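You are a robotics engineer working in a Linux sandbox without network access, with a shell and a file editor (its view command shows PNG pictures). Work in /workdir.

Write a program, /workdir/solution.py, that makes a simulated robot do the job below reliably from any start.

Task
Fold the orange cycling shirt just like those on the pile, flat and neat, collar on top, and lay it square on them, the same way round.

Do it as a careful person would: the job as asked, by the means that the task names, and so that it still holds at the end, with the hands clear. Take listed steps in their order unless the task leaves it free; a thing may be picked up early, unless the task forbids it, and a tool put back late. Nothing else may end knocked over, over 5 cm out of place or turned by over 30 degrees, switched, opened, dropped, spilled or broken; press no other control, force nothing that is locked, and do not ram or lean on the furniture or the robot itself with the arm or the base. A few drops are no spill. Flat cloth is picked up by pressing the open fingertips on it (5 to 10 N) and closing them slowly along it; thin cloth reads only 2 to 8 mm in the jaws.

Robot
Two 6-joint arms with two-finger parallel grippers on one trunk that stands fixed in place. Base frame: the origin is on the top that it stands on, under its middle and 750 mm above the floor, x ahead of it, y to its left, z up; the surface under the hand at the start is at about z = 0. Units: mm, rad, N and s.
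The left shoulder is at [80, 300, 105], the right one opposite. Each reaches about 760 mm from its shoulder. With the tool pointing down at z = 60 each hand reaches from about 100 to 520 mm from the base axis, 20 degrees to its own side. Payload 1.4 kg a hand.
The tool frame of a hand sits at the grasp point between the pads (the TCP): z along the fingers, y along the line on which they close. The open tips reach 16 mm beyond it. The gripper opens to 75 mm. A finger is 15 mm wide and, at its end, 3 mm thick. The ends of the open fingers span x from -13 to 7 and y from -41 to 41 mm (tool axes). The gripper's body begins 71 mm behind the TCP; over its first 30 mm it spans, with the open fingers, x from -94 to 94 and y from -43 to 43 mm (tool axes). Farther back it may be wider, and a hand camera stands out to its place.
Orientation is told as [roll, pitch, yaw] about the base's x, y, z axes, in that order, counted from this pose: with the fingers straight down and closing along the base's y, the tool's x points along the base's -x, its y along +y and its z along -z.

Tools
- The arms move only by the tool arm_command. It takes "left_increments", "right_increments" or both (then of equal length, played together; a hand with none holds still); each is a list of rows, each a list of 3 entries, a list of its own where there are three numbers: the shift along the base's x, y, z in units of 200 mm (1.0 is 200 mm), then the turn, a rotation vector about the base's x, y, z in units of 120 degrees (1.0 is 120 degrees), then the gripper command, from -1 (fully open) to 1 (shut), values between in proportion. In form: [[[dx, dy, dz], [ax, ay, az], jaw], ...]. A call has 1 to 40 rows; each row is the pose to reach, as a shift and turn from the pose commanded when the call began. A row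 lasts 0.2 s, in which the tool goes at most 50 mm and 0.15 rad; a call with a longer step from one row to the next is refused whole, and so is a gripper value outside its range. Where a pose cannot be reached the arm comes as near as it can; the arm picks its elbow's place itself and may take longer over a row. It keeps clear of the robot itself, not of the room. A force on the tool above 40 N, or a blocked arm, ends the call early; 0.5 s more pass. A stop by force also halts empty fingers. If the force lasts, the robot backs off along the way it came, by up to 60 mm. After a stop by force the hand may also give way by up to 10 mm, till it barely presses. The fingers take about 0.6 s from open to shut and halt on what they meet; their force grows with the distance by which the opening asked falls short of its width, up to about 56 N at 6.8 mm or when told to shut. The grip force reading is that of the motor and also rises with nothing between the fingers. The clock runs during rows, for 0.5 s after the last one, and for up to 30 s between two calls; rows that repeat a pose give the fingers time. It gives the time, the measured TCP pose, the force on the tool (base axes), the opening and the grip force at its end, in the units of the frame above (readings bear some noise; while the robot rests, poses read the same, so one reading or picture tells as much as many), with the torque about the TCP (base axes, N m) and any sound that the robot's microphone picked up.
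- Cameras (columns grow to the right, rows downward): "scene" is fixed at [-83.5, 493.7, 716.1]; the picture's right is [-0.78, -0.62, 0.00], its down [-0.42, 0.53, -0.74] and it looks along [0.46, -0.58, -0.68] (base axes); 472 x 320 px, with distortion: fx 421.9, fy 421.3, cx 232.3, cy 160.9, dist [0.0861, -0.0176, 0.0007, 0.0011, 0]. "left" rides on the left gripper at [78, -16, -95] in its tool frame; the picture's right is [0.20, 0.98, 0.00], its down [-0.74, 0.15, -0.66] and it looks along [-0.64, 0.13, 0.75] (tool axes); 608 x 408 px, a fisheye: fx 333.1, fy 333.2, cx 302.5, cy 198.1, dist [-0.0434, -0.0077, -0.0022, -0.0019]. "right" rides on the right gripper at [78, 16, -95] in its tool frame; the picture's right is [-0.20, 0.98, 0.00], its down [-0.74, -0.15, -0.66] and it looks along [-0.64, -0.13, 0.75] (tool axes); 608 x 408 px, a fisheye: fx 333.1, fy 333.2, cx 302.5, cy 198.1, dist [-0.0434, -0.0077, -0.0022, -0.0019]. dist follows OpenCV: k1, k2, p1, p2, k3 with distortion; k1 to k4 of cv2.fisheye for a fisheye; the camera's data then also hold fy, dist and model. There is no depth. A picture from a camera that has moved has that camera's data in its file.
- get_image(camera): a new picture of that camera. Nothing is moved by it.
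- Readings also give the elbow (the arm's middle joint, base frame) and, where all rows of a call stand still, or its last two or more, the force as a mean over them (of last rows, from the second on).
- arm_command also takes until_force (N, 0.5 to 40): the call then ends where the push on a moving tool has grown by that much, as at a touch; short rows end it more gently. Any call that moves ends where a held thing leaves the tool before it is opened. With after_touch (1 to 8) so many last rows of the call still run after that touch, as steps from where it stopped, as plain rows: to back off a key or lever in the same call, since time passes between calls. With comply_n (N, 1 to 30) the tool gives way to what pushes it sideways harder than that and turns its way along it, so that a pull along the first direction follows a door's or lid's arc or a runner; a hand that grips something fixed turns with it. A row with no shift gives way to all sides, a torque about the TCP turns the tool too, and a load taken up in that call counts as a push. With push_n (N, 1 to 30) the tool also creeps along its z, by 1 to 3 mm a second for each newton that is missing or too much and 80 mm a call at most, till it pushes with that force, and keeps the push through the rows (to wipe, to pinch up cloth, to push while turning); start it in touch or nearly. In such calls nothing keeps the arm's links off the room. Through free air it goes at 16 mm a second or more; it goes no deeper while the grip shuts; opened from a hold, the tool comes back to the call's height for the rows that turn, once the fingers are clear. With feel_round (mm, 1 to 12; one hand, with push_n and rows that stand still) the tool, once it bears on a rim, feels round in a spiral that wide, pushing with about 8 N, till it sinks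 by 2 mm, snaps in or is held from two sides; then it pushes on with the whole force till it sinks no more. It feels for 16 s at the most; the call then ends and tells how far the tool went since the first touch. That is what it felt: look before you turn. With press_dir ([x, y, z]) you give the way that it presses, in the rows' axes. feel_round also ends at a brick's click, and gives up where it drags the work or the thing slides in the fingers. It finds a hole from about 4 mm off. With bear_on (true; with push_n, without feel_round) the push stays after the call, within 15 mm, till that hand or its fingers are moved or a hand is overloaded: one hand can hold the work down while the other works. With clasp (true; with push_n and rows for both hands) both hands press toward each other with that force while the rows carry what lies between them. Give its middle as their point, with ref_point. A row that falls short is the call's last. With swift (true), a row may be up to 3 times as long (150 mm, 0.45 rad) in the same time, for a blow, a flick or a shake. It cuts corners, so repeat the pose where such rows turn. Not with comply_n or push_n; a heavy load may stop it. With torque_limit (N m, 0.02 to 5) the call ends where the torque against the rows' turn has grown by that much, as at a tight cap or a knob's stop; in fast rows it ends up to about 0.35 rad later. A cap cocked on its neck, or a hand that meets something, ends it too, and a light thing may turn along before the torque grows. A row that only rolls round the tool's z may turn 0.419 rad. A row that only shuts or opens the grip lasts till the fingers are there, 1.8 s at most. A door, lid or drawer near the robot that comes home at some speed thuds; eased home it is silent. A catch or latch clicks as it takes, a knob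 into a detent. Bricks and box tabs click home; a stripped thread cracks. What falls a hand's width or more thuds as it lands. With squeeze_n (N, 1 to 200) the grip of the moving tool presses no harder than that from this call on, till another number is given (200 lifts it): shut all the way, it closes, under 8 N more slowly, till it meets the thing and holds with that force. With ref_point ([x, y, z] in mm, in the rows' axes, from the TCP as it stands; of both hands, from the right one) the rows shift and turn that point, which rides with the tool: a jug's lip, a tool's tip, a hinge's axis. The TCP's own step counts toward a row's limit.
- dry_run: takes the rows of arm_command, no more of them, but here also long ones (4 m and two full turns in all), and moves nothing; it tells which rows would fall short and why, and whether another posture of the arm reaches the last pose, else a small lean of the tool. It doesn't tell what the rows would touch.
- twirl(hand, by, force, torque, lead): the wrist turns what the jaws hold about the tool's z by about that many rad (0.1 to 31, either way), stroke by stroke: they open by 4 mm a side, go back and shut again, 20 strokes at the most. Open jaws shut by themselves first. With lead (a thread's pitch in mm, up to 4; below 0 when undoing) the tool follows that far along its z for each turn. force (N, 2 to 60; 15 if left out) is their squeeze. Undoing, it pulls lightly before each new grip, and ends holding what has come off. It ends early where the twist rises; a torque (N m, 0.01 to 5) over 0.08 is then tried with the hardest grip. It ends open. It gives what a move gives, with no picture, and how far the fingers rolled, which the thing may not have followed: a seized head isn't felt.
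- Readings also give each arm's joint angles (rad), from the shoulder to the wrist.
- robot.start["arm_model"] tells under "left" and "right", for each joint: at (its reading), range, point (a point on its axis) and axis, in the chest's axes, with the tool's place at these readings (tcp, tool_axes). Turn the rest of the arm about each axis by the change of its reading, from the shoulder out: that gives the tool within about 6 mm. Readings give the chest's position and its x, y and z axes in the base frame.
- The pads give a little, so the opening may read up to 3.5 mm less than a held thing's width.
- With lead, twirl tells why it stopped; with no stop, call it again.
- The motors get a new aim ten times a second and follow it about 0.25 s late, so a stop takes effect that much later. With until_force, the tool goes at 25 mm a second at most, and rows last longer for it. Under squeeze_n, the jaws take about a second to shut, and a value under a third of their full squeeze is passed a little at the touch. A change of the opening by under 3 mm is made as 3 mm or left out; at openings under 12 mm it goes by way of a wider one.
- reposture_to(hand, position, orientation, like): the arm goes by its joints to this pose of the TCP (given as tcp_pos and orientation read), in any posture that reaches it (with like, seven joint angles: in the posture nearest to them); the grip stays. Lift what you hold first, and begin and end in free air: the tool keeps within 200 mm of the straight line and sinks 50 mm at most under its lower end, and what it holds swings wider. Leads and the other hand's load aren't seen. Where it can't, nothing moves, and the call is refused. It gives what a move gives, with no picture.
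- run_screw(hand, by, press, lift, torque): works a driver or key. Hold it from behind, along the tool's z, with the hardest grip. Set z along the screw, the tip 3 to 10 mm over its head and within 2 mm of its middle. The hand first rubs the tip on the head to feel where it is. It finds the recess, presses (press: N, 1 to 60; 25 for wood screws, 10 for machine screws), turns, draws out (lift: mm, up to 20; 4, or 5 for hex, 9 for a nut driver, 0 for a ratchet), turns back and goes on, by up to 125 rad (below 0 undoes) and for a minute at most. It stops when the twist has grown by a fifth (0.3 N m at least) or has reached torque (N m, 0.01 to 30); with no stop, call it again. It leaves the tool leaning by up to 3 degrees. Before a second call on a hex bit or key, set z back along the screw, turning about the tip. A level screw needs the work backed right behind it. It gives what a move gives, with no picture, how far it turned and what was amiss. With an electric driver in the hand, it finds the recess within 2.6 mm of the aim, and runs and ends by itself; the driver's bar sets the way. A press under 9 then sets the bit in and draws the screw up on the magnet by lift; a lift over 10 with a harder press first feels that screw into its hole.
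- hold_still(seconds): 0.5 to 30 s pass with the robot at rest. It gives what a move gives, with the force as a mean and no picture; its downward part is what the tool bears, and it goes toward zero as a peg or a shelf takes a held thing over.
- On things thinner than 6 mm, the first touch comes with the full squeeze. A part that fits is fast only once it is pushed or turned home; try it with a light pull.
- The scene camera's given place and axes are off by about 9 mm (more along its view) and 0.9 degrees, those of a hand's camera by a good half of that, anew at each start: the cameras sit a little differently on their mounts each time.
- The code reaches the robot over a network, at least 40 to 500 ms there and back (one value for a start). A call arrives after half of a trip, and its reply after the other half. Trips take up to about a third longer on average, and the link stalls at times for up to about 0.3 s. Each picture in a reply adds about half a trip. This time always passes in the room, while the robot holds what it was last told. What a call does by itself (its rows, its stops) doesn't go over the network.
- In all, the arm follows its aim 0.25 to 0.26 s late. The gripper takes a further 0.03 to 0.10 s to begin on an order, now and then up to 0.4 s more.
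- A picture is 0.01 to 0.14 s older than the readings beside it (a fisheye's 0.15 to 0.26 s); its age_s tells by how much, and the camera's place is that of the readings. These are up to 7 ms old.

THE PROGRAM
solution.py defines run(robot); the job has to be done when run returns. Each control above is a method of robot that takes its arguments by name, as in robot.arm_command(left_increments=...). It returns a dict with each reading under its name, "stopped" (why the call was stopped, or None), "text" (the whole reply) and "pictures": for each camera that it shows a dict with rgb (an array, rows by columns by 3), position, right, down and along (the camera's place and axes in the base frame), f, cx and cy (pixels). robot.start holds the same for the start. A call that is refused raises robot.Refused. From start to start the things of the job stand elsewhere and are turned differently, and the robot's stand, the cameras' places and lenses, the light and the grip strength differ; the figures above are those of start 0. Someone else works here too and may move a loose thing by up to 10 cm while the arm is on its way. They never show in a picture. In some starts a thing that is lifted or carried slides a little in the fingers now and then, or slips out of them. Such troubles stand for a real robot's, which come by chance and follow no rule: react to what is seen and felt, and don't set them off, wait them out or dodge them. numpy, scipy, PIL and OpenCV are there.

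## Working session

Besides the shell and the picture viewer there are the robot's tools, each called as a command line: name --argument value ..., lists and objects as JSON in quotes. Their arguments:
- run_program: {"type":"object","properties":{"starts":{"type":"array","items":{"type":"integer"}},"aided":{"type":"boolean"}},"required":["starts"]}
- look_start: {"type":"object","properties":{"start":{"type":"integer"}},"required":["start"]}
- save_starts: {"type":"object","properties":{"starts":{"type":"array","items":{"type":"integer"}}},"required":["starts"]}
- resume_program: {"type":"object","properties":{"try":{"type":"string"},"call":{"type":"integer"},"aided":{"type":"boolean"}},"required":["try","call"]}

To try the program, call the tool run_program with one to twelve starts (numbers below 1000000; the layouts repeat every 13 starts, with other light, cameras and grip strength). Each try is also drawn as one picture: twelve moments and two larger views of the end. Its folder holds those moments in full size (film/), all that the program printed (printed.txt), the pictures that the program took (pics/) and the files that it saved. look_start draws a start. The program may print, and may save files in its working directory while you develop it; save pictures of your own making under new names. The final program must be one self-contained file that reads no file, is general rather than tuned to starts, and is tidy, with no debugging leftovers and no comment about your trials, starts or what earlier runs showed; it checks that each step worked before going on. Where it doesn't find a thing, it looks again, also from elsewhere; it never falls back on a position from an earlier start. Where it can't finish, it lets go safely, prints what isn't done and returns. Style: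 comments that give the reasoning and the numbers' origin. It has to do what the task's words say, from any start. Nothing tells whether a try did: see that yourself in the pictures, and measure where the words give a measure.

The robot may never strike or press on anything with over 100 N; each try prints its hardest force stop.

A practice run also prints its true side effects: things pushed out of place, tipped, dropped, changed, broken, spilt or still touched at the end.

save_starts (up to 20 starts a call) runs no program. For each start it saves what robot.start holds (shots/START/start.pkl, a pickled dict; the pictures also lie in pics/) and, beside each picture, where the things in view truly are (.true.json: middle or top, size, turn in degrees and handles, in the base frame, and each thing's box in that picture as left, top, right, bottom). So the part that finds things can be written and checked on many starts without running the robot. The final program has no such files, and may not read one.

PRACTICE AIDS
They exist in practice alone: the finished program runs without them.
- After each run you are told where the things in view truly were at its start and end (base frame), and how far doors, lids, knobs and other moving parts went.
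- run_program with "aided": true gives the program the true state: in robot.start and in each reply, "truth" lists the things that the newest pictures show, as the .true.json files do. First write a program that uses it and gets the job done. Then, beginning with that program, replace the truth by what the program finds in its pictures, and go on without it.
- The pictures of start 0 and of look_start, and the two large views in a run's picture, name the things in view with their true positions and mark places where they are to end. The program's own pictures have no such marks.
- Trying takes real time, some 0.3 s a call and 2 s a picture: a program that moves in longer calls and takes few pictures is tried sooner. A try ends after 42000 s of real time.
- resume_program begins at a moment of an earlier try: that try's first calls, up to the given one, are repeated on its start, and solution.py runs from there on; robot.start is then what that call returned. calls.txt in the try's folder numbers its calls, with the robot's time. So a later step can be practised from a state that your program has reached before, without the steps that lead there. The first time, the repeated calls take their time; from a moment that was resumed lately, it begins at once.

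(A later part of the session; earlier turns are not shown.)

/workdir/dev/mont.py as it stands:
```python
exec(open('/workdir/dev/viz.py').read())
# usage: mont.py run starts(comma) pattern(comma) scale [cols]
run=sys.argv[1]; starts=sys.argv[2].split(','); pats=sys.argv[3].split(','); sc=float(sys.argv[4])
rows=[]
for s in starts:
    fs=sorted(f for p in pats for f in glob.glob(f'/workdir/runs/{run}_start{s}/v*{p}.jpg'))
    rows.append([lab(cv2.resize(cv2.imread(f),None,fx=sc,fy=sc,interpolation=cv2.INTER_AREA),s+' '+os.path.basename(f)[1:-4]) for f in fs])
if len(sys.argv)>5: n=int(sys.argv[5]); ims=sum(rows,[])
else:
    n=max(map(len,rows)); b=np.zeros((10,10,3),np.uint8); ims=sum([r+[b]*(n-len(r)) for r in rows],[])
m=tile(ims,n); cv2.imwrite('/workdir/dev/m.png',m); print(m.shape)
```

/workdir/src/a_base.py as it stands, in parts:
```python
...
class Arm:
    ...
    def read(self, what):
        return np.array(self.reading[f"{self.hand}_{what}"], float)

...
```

View /workdir/dev/m.png

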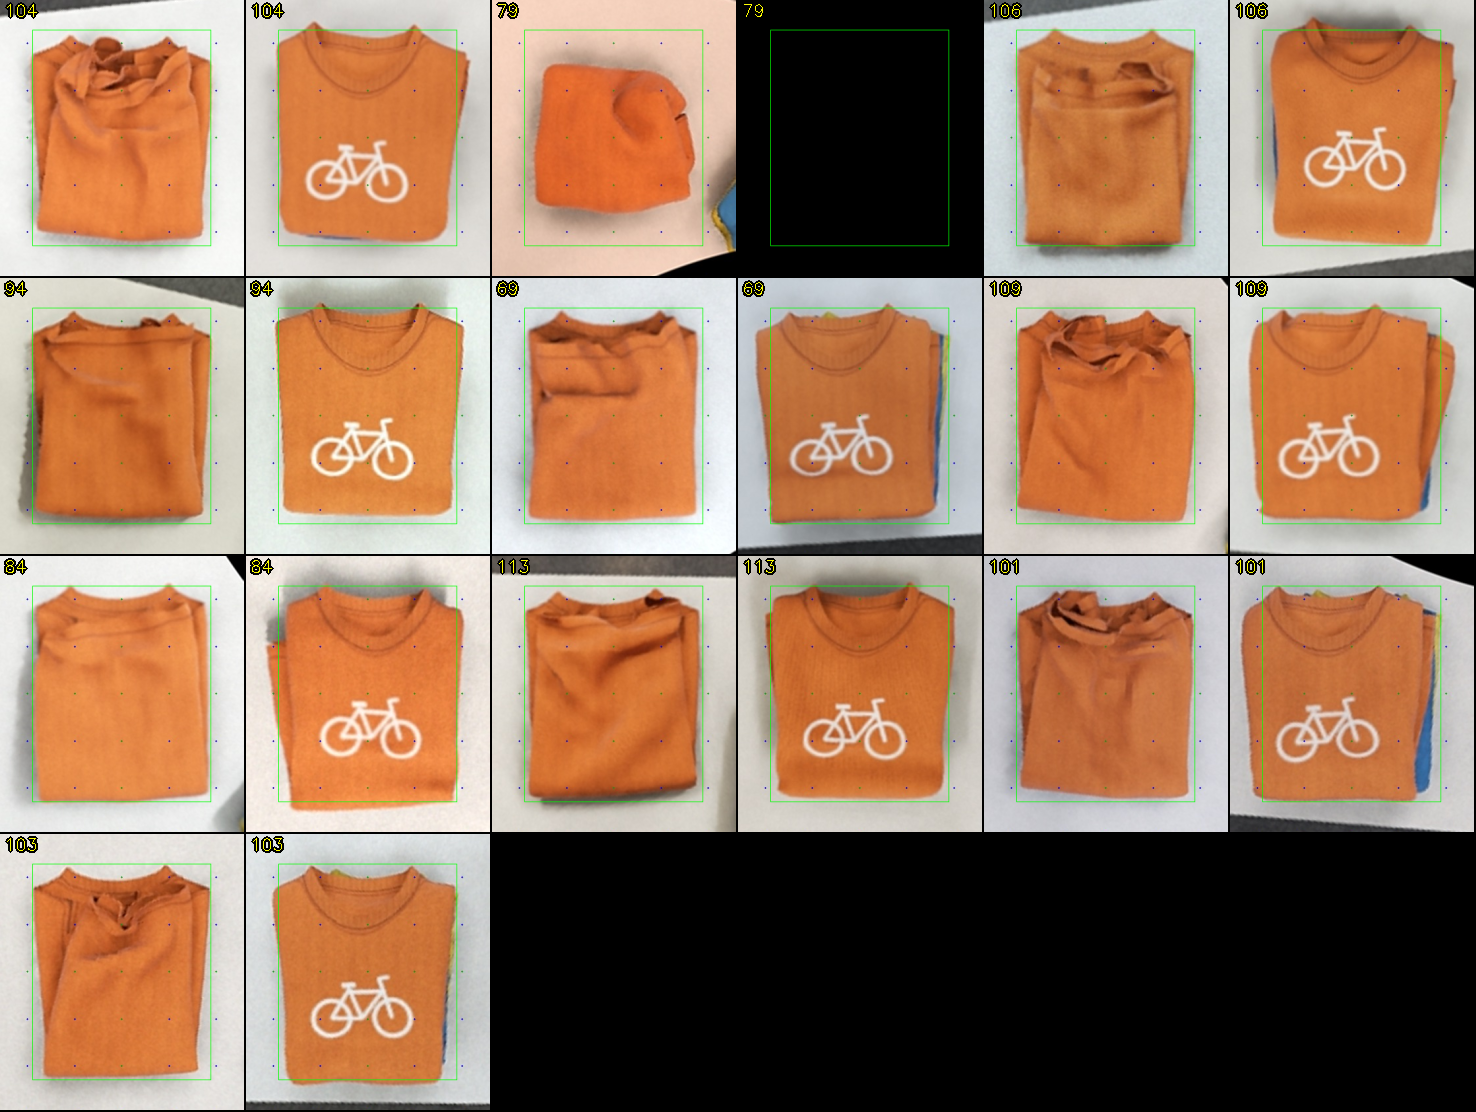

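```bash
cd /workdir; ls -la --time-style=full-iso runs/038_start79 runs/038_start111 | grep -v jpg; tail -1 runs/038_start*/log.txt | tr '\n' ' '; tail -qn1 runs/035_start*/log.txt | tr '\n' ' '; echo; awk '/== lay/{f=1} f' runs/038_start79/log.txt | grep -v PLANDETAIL | cut -c1-210
```

```text
runs/038_start111:
total 8792
drwxr-xr-x   4 agent agent    4096 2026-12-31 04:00:58.774928538 +0000 .
drwxr-xr-x 250 agent agent   12288 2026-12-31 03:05:08.519078994 +0000 ..
-rw-r--r--   1 agent agent    3644 1970-01-01 00:00:00.000000000 +0000 calls.txt
drwxr-xr-x   2 agent agent    4096 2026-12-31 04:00:58.746928539 +0000 film
-rw-r--r--   1 agent agent 1596779 1970-01-01 00:00:00.000000000 +0000 film.png
-rw-r--r--   1 agent agent   38859 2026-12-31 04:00:32.662929711 +0000 log.txt
-rw-r--r--   1 agent agent  177393 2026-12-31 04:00:32.658929711 +0000 moves.pkl
drwxr-xr-x   2 agent agent    4096 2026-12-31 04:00:27.631327349 +0000 pics
-rw-r--r--   1 agent agent     116 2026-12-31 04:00:27.954929922 +0000 printed.txt
-rw-r--r--   1 agent agent   98577 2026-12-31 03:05:08.527413156 +0000 solution.py
-rw-r--r--   1 agent agent 6704301 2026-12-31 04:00:27.918929924 +0000 views.pkl

runs/038_start79:
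total 15448
drwxr-xr-x   4 agent agent     4096 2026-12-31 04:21:19.218873729 +0000 .
drwxr-xr-x 250 agent agent    12288 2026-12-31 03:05:08.519078994 +0000 ..
-rw-r--r--   1 agent agent     5444 1970-01-01 00:00:00.000000000 +0000 calls.txt
drwxr-xr-x   2 agent agent     4096 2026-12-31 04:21:19.186873731 +0000 film
-rw-r--r--   1 agent agent  1523970 1970-01-01 00:00:00.000000000 +0000 film.png
-rw-r--r--   1 agent agent    53363 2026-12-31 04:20:56.589896327 +0000 log.txt
-rw-r--r--   1 agent agent   252397 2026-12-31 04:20:56.586874746 +0000 moves.pkl
drwxr-xr-x   2 agent agent     4096 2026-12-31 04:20:53.655889053 +0000 pics
-rw-r--r--   1 agent agent      168 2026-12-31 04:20:53.788062579 +0000 printed.txt
-rw-r--r--   1 agent agent    98577 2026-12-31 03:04:32.646282858 +0000 solution.py
-rw-r--r--   1 agent agent 13408371 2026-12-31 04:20:53.746874873 +0000 views.pkl
real 3500 real 3488 real 3514 real 3755 real 3944 real 3601 real 3374 real 3983 real 3418 real 1811 real 3632 real 3768 
== lay
PLAN lr 11.3
 t=359.5 r n=4 tip [ 284. -203.  110.] err [ 3.  1. -1.] lean 23 hd -11 F [ 1.3 -0.6  0.4] gap 44.4 q [-0.  -0.3  2.2  1.1  1.2  1.7] sw  
 t=361.5 l n=7 tip [307. -92. 116.] err [-4. -1.  3.] lean 27 hd -14 F [-1.6 -0.6 -0.1] gap 43.6 q [ 1.   0.4  1.3  1.   1.4 -0.8] sw  
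 t=362.5 l n=2 tip [309. -91.  63.] err [-1. -1.  6.] lean 24 hd -14 F [ 1.8 -1.6  1.4] gap 43.6 q [ 1.   0.5  1.4  0.9  1.4 -0.8]   
 t=362.5 r n=2 tip [ 283. -204.   58.] err [ 2. -0.  2.] lean 22 hd -11 F [ 1.6 -2.1  1.2] gap 44.4 q [-0.  -0.3  2.4  0.9  1.2  1.8]   
INPLACE left 77 [ 0.55 -2.71] 0.76
INPLACE right 120 [-5.47 -3.86] 0.9
 t=364.1 l n=1 tip [313. -93.  39.] err [ 0. -0.  6.] lean 23 hd -14 F [ 0.7 -1.3  0.6] gap 43.6 q [ 1.   0.5  1.4  0.8  1.4 -0.8]   
 t=364.1 r n=1 tip [ 275. -205.   36.] err [1. 1. 2.] lean 22 hd -11 F [1.3 0.8 1.6] gap 44.4 q [-0.  -0.4  2.5  0.8  1.2  1.8]   
 t=365.8 l n=5 tip [314. -96.  12.] err [ 1. -3. 10.] lean 23 hd -14 F [-0.1 -0.8  2.1] gap 43.5 q [ 1.   0.6  1.5  0.7  1.4 -0.8]   
 t=365.8 r n=5 tip [ 279. -205.    8.] err [4. 1. 7.] lean 22 hd -15 F [-1.7 -1.5  5. ] gap 44.2 q [ 0.  -0.3  2.6  0.6  1.3  1.9]   
 t=369.9 l n=17 tip [315. -93.   7.] err [ 21. -29.  33.] lean 22 hd -15 F [ 1.1 -2.4  8.9] gap 7.0 q [ 1.   0.6  1.5  0.7  1.4 -0.8]   
 t=369.9 r n=17 tip [ 279. -208.    8.] err [32. 14. 28.] lean 21 hd -15 F [ 2.  -0.2  9.3] gap 6.5 q [ 0.  -0.3  2.6  0.6  1.3  1.9]   
 t=371.6 l n=5 tip [313. -94.  20.] err [ 1. -2. -6.] lean 22 hd -15 F [ 2.2 -2.9 -0.5] gap 6.8 q [ 1.   0.6  1.5  0.8  1.4 -0.8]   
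 t=371.6 r n=5 tip [ 274. -206.   23.] err [-0.  1. -3.] lean 21 hd -13 F [ 1.3  1.6 -1.8] gap 6.3 q [-0.  -0.3  2.6  0.7  1.3  1.8]   
GAP lay 6.8 6.3
 t=374.4 l n=11 tip [ 363. -108.  244.] err [ -2.  -4. -11.] lean 45 hd -15 F [-1.4  0.2 -2.2] gap 6.8 q [ 0.9  0.4  1.   1.   1.2 -1. ]   
 t=374.4 r n=11 tip [ 329. -219.  252.] err [-2.  2. -3.] lean 40 hd -15 F [ 0.3  1.8 -1.1] gap 6.1 q [-0.2 -0.3  1.8  1.3  0.9  1.6]   
 t=377.5 l n=12 tip [207.  72. 256.] err [ 4. -4.  1.] lean 37 hd 14 F [ 2.5 -2.2  2.8] gap 6.6 q [ 0.8 -0.2  1.5  1.4  1.2 -0.4]   
 t=377.5 r n=12 tip [234. -39. 255.] err [-2. -1. -0.] lean 38 hd 17 F [-1.5 -0.2 -1.6] gap 6.0 q [ 0.5 -0.1  1.6  1.5  0.9  1.8]   
BARE [855.18   1.04]
 t=383.7 l n=25 tip [ 317. -102.   23.] err [ 5. -9. 20.] lean 25 hd -15 F [-0.4  0.   5.7] gap 6.5 q [ 1.   0.6  1.5  0.7  1.4 -0.8]   
 t=383.7 r n=25 tip [ 282. -200.   16.] err [ 7.  6. 15.] lean 24 hd -15 F [-3.6 -0.2  6.6] gap 5.2 q [ 0.  -0.4  2.6  0.6  1.2  1.9]   
 t=384.5 l n=1 tip [ 318. -102.   23.] err [ 5. -8. 15.] lean 25 hd -15 F [-0.3 -0.6  5.3] gap 6.5 q [ 1.   0.6  1.5  0.7  1.4 -0.8]   
 t=384.5 r n=1 tip [ 282. -200.   16.] err [ 7.  6. 15.] lean 24 hd -15 F [-1.  -1.7  6.8] gap 5.2 q [ 0.  -0.4  2.6  0.6  1.2  1.9]   
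 t=396.4 l n=7 tip [312. -90.  47.] err [ -1.   2. -14.] lean 24 hd -14 F [-0.8  1.6 -0.9] gap 29.5 q [ 1.   0.5  1.5  0.8  1.4 -0.8]   
 t=396.4 r n=7 tip [ 273. -207.   53.] err [-2. -0. -3.] lean 21 hd -15 F [-1.2  0.4 -1.5] gap 30.1 q [-0.  -0.4  2.4  0.9  1.2  1.8]   
 t=398.0 l n=3 tip [312. -91.  49.] err [ -1.   2. -12.] lean 24 hd -15 F [ 0.  -0.4  0. ] gap 5.5 q [ 1.   0.5  1.5  0.8  1.4 -0.8]   
 t=398.0 r n=3 tip [ 273. -207.   54.] err [-2.  0. -3.] lean 21 hd -15 F [-0.7  1.2 -0.9] gap 0.0 q [-0.  -0.4  2.4  0.9  1.2  1.8]   
CAUGHT 5.5 0.0
 t=400.9 l n=9 tip [309. -76.  51.] err [ -2.  -1. -11.] lean 23 hd -15 F [-0.7  1.1 -1.1] gap 49.6 q [ 1.   0.5  1.5  0.8  1.4 -0.8]   
 t=400.9 r n=9 tip [ 264. -221.   54.] err [-2. -1. -4.] lean 20 hd -15 F [ 1.1  0.3 -1.1] gap 49.8 q [-0.1 -0.4  2.4  1.   1.2  1.7]   
 t=402.5 l n=3 tip [310. -75.  53.] err [-1. -0. -9.] lean 23 hd -14 F [ 2.1 -0.9 -0.2] gap 0.0 q [ 1.   0.5  1.5  0.8  1.4 -0.8]   
 t=402.5 r n=3 tip [ 264. -221.   55.] err [-2. -1. -3.] lean 20 hd -15 F [ 0.2  1.9 -1. ] gap 0.0 q [-0.1 -0.4  2.4  1.   1.2  1.7]   
 t=403.9 l n=3 tip [315. -58. 108.] err [ -1.  -1. -11.] lean 26 hd -14 F [ 0.2 -0.3 -1.9] gap 0.0 q [ 0.9  0.3  1.5  0.9  1.4 -0.9]   
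 t=403.9 r n=3 tip [ 259. -238.  116.] err [-1.  1. -4.] lean 21 hd -15 F [-0.7  0.7 -1.6] gap 0.0 q [-0.2 -0.4  2.2  1.3  1.2  1.6]   
FAILED lay
 t=405.9 l n=7 tip [324. 443. 214.] err [ 3.  1. -5.] lean 25 hd 118 F [2.  0.1 1.7] gap 0.0 q [-0.5 -0.1  1.5  1.3  1.6 -0. ] sw  
 t=407.4 r n=4 tip [324. -46. 416.] err [ 1. -2.  1.] lean 49 hd 7 F [-1.3 -0.6 -6. ] gap 0.0 q [0.5 0.  0.9 1.4 1.3 1.9] sw  
PILE [369.  74.] 16.8 222.0 178.0 42.0
LAYSTRAIN [23.78]
 t=408.9 r n=3 tip [ 426. -230.  409.] err [ 2. -0.  3.] lean 47 hd -25 F [-1.8  1.1 -4. ] gap 0.0 q [0.  0.  0.8 1.5 1.5 1.9] sw  
NOTCH 4.38 -92.41
PACKET right [ 349. -162.] 161.2 156.0 161.0
Traceback (most recent call last):
  File "solution.py", line 1715, in attempt
    step()
    ~~~~^^
  File "solution.py", line 1686, in stack
    self.check_packet()
    ~~~~~~~~~~~~~~~~~^^
  File "solution.py", line 1272, in check_packet
    raise Trouble("the shirt has not the shape of a folded one")
<run_path>.Trouble: the shirt has not the shape of a folded one

STEPS 437.11 437.11
HOME [  -2.82 -427.47] 0.11
Traceback (most recent call last):
  File "solution.py", line 1715, in attempt
    step()
    ~~~~^^
  File "solution.py", line 1570, in put_pile_back
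    raise Trouble(f"the pile is {np.linalg.norm(shift):.0f} mm and {np.degrees(turned):.0f} degrees off its place")
<run_path>.Trouble: the pile is 427 mm and 6 degrees off its place

 t=411.0 r n=6 tip [ 352. -361.  219.] err [ 2.  2. -1.] lean 25 hd 78 F [2.5 0.2 2.5] gap 0.0 q [-0.2 -0.1  1.5  1.3  1.6  0. ] sw  
real 4583tail: option used in invalid context -- 1
```

```bash
cd /workdir; for r in 023 030 031 035 038; do echo -n "$r BARE: "; grep -h "^BARE" runs/${r}_start*/log.txt | sed 's/BARE//' | tr -d '\n'; echo; done
python3 - <<'E'
import glob,re,numpy as np
G={'A':[], 'B':[]}
for r in ('030','031','035','038'):
    for d in sorted(glob.glob(f'runs/{r}_start*')):
        s=int(d.split('start')[1]); L=open(d+'/log.txt').read()
        m=re.search(r'^MISFIT \[(.*?)\] \[(.*?)\] \[(.*?)\] (\S+)',L,re.M)
        if not m: continue
        sides=np.array(m[2].split(),float); sh=np.array(m[3].split(),float)
        g='A' if s%13 in (0,1,2,3,7,8,9) else 'B'
        sec=L[L.rindex('== lay'):]; ip=re.findall(r'INPLACE (\w+) \d+ \[(.*?)\]',sec)
        G[g].append((r,s,s%13,*sh,float(m[4]),*sides))
for g,R in G.items():
    print(g)
    for x in R: print('  ',x[:3],np.round(x[3:],2))
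    A=np.array([x[3:] for x in R]); print(' mean',A.mean(0).round(2),'\n sd',A.std(0).round(2))
E
```

```text
023 BARE:  [12.94  4.68] [9.13 0.  ] [ 4.29 12.84] [11.95  2.19] [ 1.98 18.51] [ 0.8  15.82] [11.46  0.  ] [9.94 3.92] [13.99  4.43] [16.29  2.07] [17.02  9.21] [8.09 0.  ] [ 7.41 10.35] [ 7.01 10.09] [ 6.18 17.13]
030 BARE:  [12.52  8.86] [15.5   7.03] [10.93  2.2 ] [ 0.   10.21] [ 0.   14.36] [9.19 7.77] [13.77  8.27] [24.62  0.  ] [18.93  0.  ] [13.95 11.01] [ 8.86 12.48] [20.34  4.49]
031 BARE:  [12.49  7.33] [17.97  5.85] [9.77 4.45] [0.   3.12] [ 0.   10.69] [3.4  7.94] [11.2  6.1] [16.01  0.  ] [21.57  0.  ] [10.17  5.64] [11.32 12.34]
035 BARE:  [19.48  8.55] [14.58  9.43] [ 6.2  16.46] [13.61 10.27] [ 0.   18.75] [ 7.87 18.07] [10.73 11.1 ] [16.02  8.35] [23.26  0.  ] [ 8.86 13.76] [14.17 10.52]
038 BARE:  [ 6.98 13.38] [13.5   9.26] [ 3.77 18.63] [ 3.7  18.75] [15.67  8.96] [ 6.69 11.48] [11.69  8.27] [855.18   1.04] [20.21  0.  ] [1.34 7.38]
A
   ('030', 78, 0) [-9.04  2.13  0.    6.   -2.   -8.   12.    0.    2.  ]
   ('030', 79, 1) [ -7.18  -2.27  -0.02   5.    -2.    -7.     3.    -7.   -12.  ]
   ('030', 80, 2) [ -4.41  12.58  -0.06  -3.    -8.   -11.    27.    19.     2.  ]
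   ('030', 81, 3) [ 1.04 -3.47  0.04 11.    3.   -2.   -1.   -6.   -6.  ]
   ('030', 86, 8) [ -4.     5.24  -0.03  -7.   -11.   -10.     9.    -1.    -5.  ]
   ('030', 87, 9) [-3.54  1.36 -0.01  6.   -6.   -5.    6.   -0.   -5.  ]
   ('031', 91, 0) [-1.374e+01 -3.070e+00  1.000e-02  3.000e+00 -5.000e+00 -1.100e+01
  0.000e+00 -1.100e+01 -1.500e+01]
   ('031', 92, 1) [ -6.15   1.85   0.04  -2.    -7.   -13.    -3.    -4.    -3.  ]
   ('031', 93, 2) [ -5.7    5.22   0.02   3.    -8.   -12.     7.     0.    -2.  ]
   ('031', 94, 3) [ -5.13  -3.16  -0.03   2.    -3.    -5.     1.    -9.   -18.  ]
   ('031', 98, 7) [-6.71 -1.6   0.02  7.   -0.   -8.    2.   -5.   -8.  ]
   ('031', 99, 8) [-7.65  0.29  0.02 -2.   -8.   -9.   -4.   -7.   -8.  ]
   ('035', 104, 0) [-5.53e+00 -3.25e+00  1.00e-02  1.30e+01  4.00e+00 -1.00e+00  5.00e+00
 -2.00e+00 -6.00e+00]
   ('035', 105, 1) [ -0.27  -8.43   0.07  22.    13.    -3.    -2.    -7.   -11.  ]
   ('035', 106, 2) [ -8.    -1.45  -0.01   8.     1.    -6.     6.    -1.   -10.  ]
   ('035', 107, 3) [ -2.33   2.37   0.01   6.    -3.   -10.     7.     2.    -5.  ]
   ('035', 113, 9) [ -3.23  -0.27  -0.02   4.    -3.    -7.     5.    -3.   -12.  ]
   ('038', 104, 0) [-6.51  0.26 -0.07  3.    1.    1.   14.    2.   -8.  ]
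   ('038', 106, 2) [ -6.24   8.58  -0.05  -5.   -11.    -8.    16.     8.    -3.  ]
   ('038', 113, 9) [-2.89  0.69 -0.    5.   -2.   -6.    5.   -0.   -6.  ]
   ('038', 94, 3) [-7.06  0.75 -0.02  3.   -1.   -4.    7.    1.   -4.  ]
 mean [-5.44  0.68 -0.    4.19 -2.76 -6.9   5.81 -1.48 -6.81] 
 sd [3.08 4.45 0.03 6.26 5.43 3.64 7.02 6.28 4.9 ]
B
   ('030', 76, 11) [  0.1   -0.84  -0.04   4.     0.    -5.     7.     0.   -10.  ]
   ('030', 77, 12) [  3.16   1.69  -0.06   4.     0.    -3.     4.    11.   -10.  ]
   ('030', 82, 4) [ -2.14  -6.4    0.02  19.     5.    -1.     3.    -4.   -11.  ]
   ('030', 83, 5) [ -1.57   6.     0.    -3.    -8.   -12.    13.     6.    -3.  ]
   ('030', 84, 6) [ 4.39  0.13 -0.05 -9.   14.   -2.   -1.    7.   -0.  ]
   ('030', 88, 10) [ 14.66   1.48  -0.12 -17.     9.     2.    11.     7.    -3.  ]
   ('031', 89, 11) [  6.6    2.06  -0.06  -6.    -7.    -6.    -1.     2.   -11.  ]
   ('031', 90, 12) [ -4.32  -1.6   -0.07  -2.    -5.    -8.     5.    -5.   -21.  ]
   ('031', 95, 4) [ -8.86   0.55  -0.04  -2.   -11.   -12.     5.    -4.   -22.  ]
   ('031', 96, 5) [ -0.06  -3.94   0.03   6.    -2.   -11.    -1.   -10.   -12.  ]
   ('031', 97, 6) [  5.94   2.14  -0.03  -5.    -7.    -9.    -6.     7.   -12.  ]
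   ('035', 102, 11) [ 3.47 -0.8   0.01  2.   -2.   -4.   -0.   -4.   -7.  ]
   ('035', 103, 12) [  8.46  -8.33   0.02  11.     7.    -1.   -10.    -7.   -20.  ]
   ('035', 108, 4) [ -0.44  -6.73  -0.02  12.     5.    -2.    -0.    -5.   -19.  ]
   ('035', 110, 6) [ 5.58e+00  3.69e+00  1.00e-02 -2.00e+00 -9.00e+00 -1.40e+01  5.00e+00
 -1.00e+00 -6.00e+00]
   ('035', 114, 10) [  1.12  -8.21  -0.04   9.     3.     1.    -1.   -13.   -21.  ]
   ('038', 101, 10) [  0.05 -16.98  -0.04  22.    19.    13.    -6.   -12.   -28.  ]
   ('038', 103, 12) [  3.74  -3.19  -0.     8.    -0.    -4.     2.    -5.   -11.  ]
   ('038', 69, 4) [ -2.5  -11.34   0.03  17.    11.     4.    -8.   -13.   -14.  ]
   ('038', 84, 6) [ 4.2   0.27  0.01 -6.    9.   -7.    8.    4.    3.  ]
 mean [  2.08  -2.52  -0.02   3.1    1.55  -4.05   1.45  -1.95 -11.9 ] 
 sd [4.97 5.51 0.04 9.78 8.05 6.22 5.94 7.08 7.87]
```

```bash
cd /workdir; sec(){ awk -v n="DEPTH $2 " 'index($0,n)==1{f=1;print;next} /^DEPTH/{f=0} f' runs/038_start$1/log.txt | grep -v PLANDETAIL | head -${3:-16} | cut -c1-170; }; sec 79 1; sec 94 1 20; sec 102 1 16; python3 dev/mont.py 038 111 top 0.55 7; cp dev/m.png dev/ma.png;  python3 dev/mont.py 038 102 top 0.55 7; python3 -c "
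import cv2,numpy as np
a=cv2.imread('dev/ma.png');b=cv2.imread('dev/m.png');w=max(a.shape[1],b.shape[1])
cv2.imwrite('dev/mb.png',np.vstack([np.pad(x,((0,0),(0,w-x.shape[1]),(0,0))) for x in (a,b)]))"
```

```text
DEPTH 1 17
== fold_in_half
STRIP [92.28 44.55] -2.46 [414.92   8.4 ] 0.05 58.0 70
PLAN lr 26.9
 t=74.6 l n=12 tip [507.  92. 118.] err [-1. -1.  6.] lean 22 hd -176 F [-0.9 -0.1  1.3] gap 30.0 q [0.2 0.6 1.1 1.2 1.2 1.9] sw  
 t=76.2 r n=5 tip [502. -22. 109.] err [-2.  1. -3.] lean 28 hd 165 F [-4.7 -1.8 -2. ] gap 30.0 q [ 0.5  0.8  0.8  1.2  1.3 -0.8] sw  
 t=77.2 l n=2 tip [507.  94.  63.] err [-0.  1.  6.] lean 18 hd -174 F [-0.8  1.   0.5] gap 30.0 q [0.2 0.7 1.1 1.2 1.3 1.9]   
 t=77.2 r n=2 tip [502. -22.  62.] err [-1.  2.  5.] lean 23 hd 165 F [-7.5 -3.3 -1.7] gap 30.0 q [ 0.5  0.9  0.8  1.2  1.3 -0.8]   
INPLACE left 102 [-4.88 -0.58] 0.91
INPLACE right 27 [-0.2  -0.03] 2.33
 t=78.8 l n=1 tip [504.  95.  32.] err [ 0.  2. -2.] lean 18 hd -174 F [ 3.7 -0.5  1.3] gap 30.0 q [0.2 0.7 1.3 1.1 1.3 1.9]   
 t=78.8 r n=1 tip [503. -24.  41.] err [-1.  1.  7.] lean 21 hd 166 F [-3.9 -3.1 -0.6] gap 30.0 q [ 0.5  0.9  0.8  1.2  1.3 -0.8]   
 t=80.7 l n=5 tip [505.  93.   8.] err [2. 2. 7.] lean 19 hd -174 F [-1.3  0.6  1.9] gap 30.0 q [0.2 0.7 1.3 1.  1.3 1.9]   
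 t=80.7 r n=5 tip [504. -26.   7.] err [ 1. -1.  5.] lean 19 hd 166 F [-6.6 -5.1 -1.1] gap 30.0 q [ 0.5  1.   0.8  1.1  1.3 -0.8]   
 t=85.0 l n=18 tip [498. 100.  -3.] err [ 17. -12.  34.] lean 16 hd -173 F [-0.4  0.8  7.6] gap 1.6 q [0.2 0.8 1.3 1.  1.3 1.9]   
 t=85.0 r n=18 tip [500. -26.   2.] err [16. 13. 40.] lean 18 hd 166 F [ 4.1  2.  10.3] gap 0.0 q [ 0.5  1.   0.8  1.2  1.3 -0.8]   
DEPTH 1 30
== fold_in_half
STRIP [98.31 11.4 ] 2.06 [416.91  -4.94] -0.03 59.22 40
PLAN lr 27.6
 t=76.6 r n=6 tip [508. -39. 108.] err [-1. -0. -4.] lean 27 hd 165 F [0.5 0.8 0. ] gap 30.0 q [ 0.5  0.8  0.8  1.2  1.3 -0.8] sw  
 t=78.6 l n=7 tip [501.  81. 117.] err [-3.  0.  5.] lean 24 hd 1 F [-4.   1.5 -1. ] gap 30.0 q [ 0.4  0.7  0.8  1.4  1.2 -1.1] sw  
 t=79.7 l n=2 tip [502.  82.  64.] err [-2.  1.  7.] lean 21 hd 1 F [ 2.1 -0.5  1.1] gap 30.0 q [ 0.4  0.9  0.8  1.3  1.2 -1.1]   
 t=79.7 r n=2 tip [509. -37.  62.] err [0. 1. 4.] lean 24 hd 165 F [3.8 1.8 1.3] gap 30.0 q [ 0.5  0.9  0.7  1.2  1.3 -0.8]   
INPLACE left 118 [ -9.18 -14.09] 1.7
INPLACE right 38 [-6.94  5.41] 1.51
 t=81.4 l n=1 tip [497.  72.  29.] err [ 0.  5. -5.] lean 23 hd 0 F [ 8.4 -2.6  0.8] gap 30.0 q [ 0.4  0.8  1.   1.2  1.2 -1.1]   
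 t=81.4 r n=1 tip [502. -36.  33.] err [ 1. -2. -1.] lean 22 hd 165 F [6.4 2.8 0.7] gap 30.0 q [ 0.5  0.9  0.9  1.1  1.3 -0.8]   
 t=83.1 l n=5 tip [498.  70.   6.] err [1. 5. 4.] lean 23 hd 0 F [ 2.7 -0.1  3.9] gap 30.0 q [ 0.4  0.8  1.   1.1  1.2 -1.1]   
 t=83.1 r n=5 tip [503. -38.   9.] err [ 1. -4.  8.] lean 21 hd 165 F [-4.5 -2.3  1. ] gap 30.0 q [ 0.5  0.9  0.9  1.1  1.3 -0.8]   
 t=87.2 l n=17 tip [493.  70.   2.] err [ 15. -11.  35.] lean 22 hd 0 F [ 3.8 -0.5 11.4] gap 13.3 q [ 0.4  0.8  1.   1.1  1.2 -1.1]   
 t=87.2 r n=17 tip [492. -37.   2.] err [12. 12. 34.] lean 20 hd 166 F [2.8 0.9 9.9] gap 4.4 q [ 0.5  0.9  0.9  1.1  1.3 -0.8]   
 t=89.4 l n=5 tip [496.  70.  17.] err [ 0.  4. -9.] lean 23 hd 0 F [ 1.3 -0.1 -0.6] gap 13.1 q [ 0.4  0.8  1.   1.1  1.2 -1.1]   
 t=89.4 r n=5 tip [496. -36.  17.] err [-5. -3. -9.] lean 21 hd 166 F [-1.4 -0.2 -1.4] gap 4.2 q [ 0.5  0.9  0.9  1.1  1.3 -0.8]   
GAP fold_in_half 13.1 4.2
 t=90.2 l n=1 tip [498.  69.   9.] err [ 1.  3. -5.] lean 23 hd 0 F [ 5.8 -1.2  1.2] gap 13.1 q [ 0.4  0.8  1.   1.1  1.2 -1.1]   
DEPTH 1 30
== fold_in_half
STRIP [ 135.95 -284.06] 36.44 [412.47   1.6 ] 0.01 58.52 100
PLAN lr 14.8
 t=127.9 r n=5 tip [492. -95. 108.] err [ 1. -2. -4.] lean 12 hd 11 F [-6.  -1.3 -3.8] gap 30.0 q [0.3 0.8 0.8 1.5 1.4 1.7] sw  
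 t=129.8 l n=6 tip [415.  -2. 113.] err [-3. -0.  1.] lean 18 hd 38 F [-2.6  2.7 -2.3] gap 30.0 q [ 0.7  0.6  1.   1.2  1.5 -0.2] sw  
 t=130.9 l n=2 tip [416.  -2.  64.] err [-2. -1.  7.] lean 14 hd 38 F [0.2 0.8 0.4] gap 30.0 q [ 0.7  0.7  1.   1.2  1.5 -0.2]   
 t=130.9 r n=2 tip [493. -92.  65.] err [2. 0. 7.] lean 10 hd 11 F [3.5 0.8 1.2] gap 30.0 q [0.3 0.8 0.9 1.4 1.4 1.7]   
INPLACE left 30 [ 2.01 -6.3 ] 0.72
INPLACE right 37 [-0.48  0.45] 0.8
 t=132.9 l n=1 tip [421.  -6.  40.] err [0. 0. 6.] lean 14 hd 39 F [-0.5 -0.5  0.1] gap 30.0 q [ 0.7  0.7  1.1  1.1  1.5 -0.2]   
 t=132.9 r n=1 tip [490. -95.  34.] err [ 1. -1.  0.] lean 10 hd 11 F [5.9 1.8 0.4] gap 30.0 q [0.3 0.8 1.  1.3 1.4 1.7]   
 t=134.8 l n=5 tip [423.  -9.  11.] err [ 2. -2. 11.] lean 14 hd 39 F [ 1.1 -1.5  3.8] gap 30.0 q [ 0.7  0.8  1.1  1.   1.5 -0.2]   
 t=134.8 r n=5 tip [491. -93.  11.] err [ 2.  1. 11.] lean 10 hd 11 F [-5.1 -1.3  1.9] gap 30.0 q [0.3 0.8 1.1 1.2 1.4 1.7]   
 t=139.0 l n=17 tip [422.  -8.   8.] err [ 16. -14.  34.] lean 13 hd 39 F [ 1.5 -0.3 10.9] gap 2.8 q [ 0.7  0.8  1.1  1.   1.5 -0.2]   
 t=139.0 r n=17 tip [484. -97.   7.] err [10. 14. 36.] lean 10 hd 11 F [-4.7 -0.8  9.8] gap 0.0 q [0.3 0.8 1.1 1.2 1.4 1.7]   
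(576, 1477, 3)
(576, 1477, 3)
```

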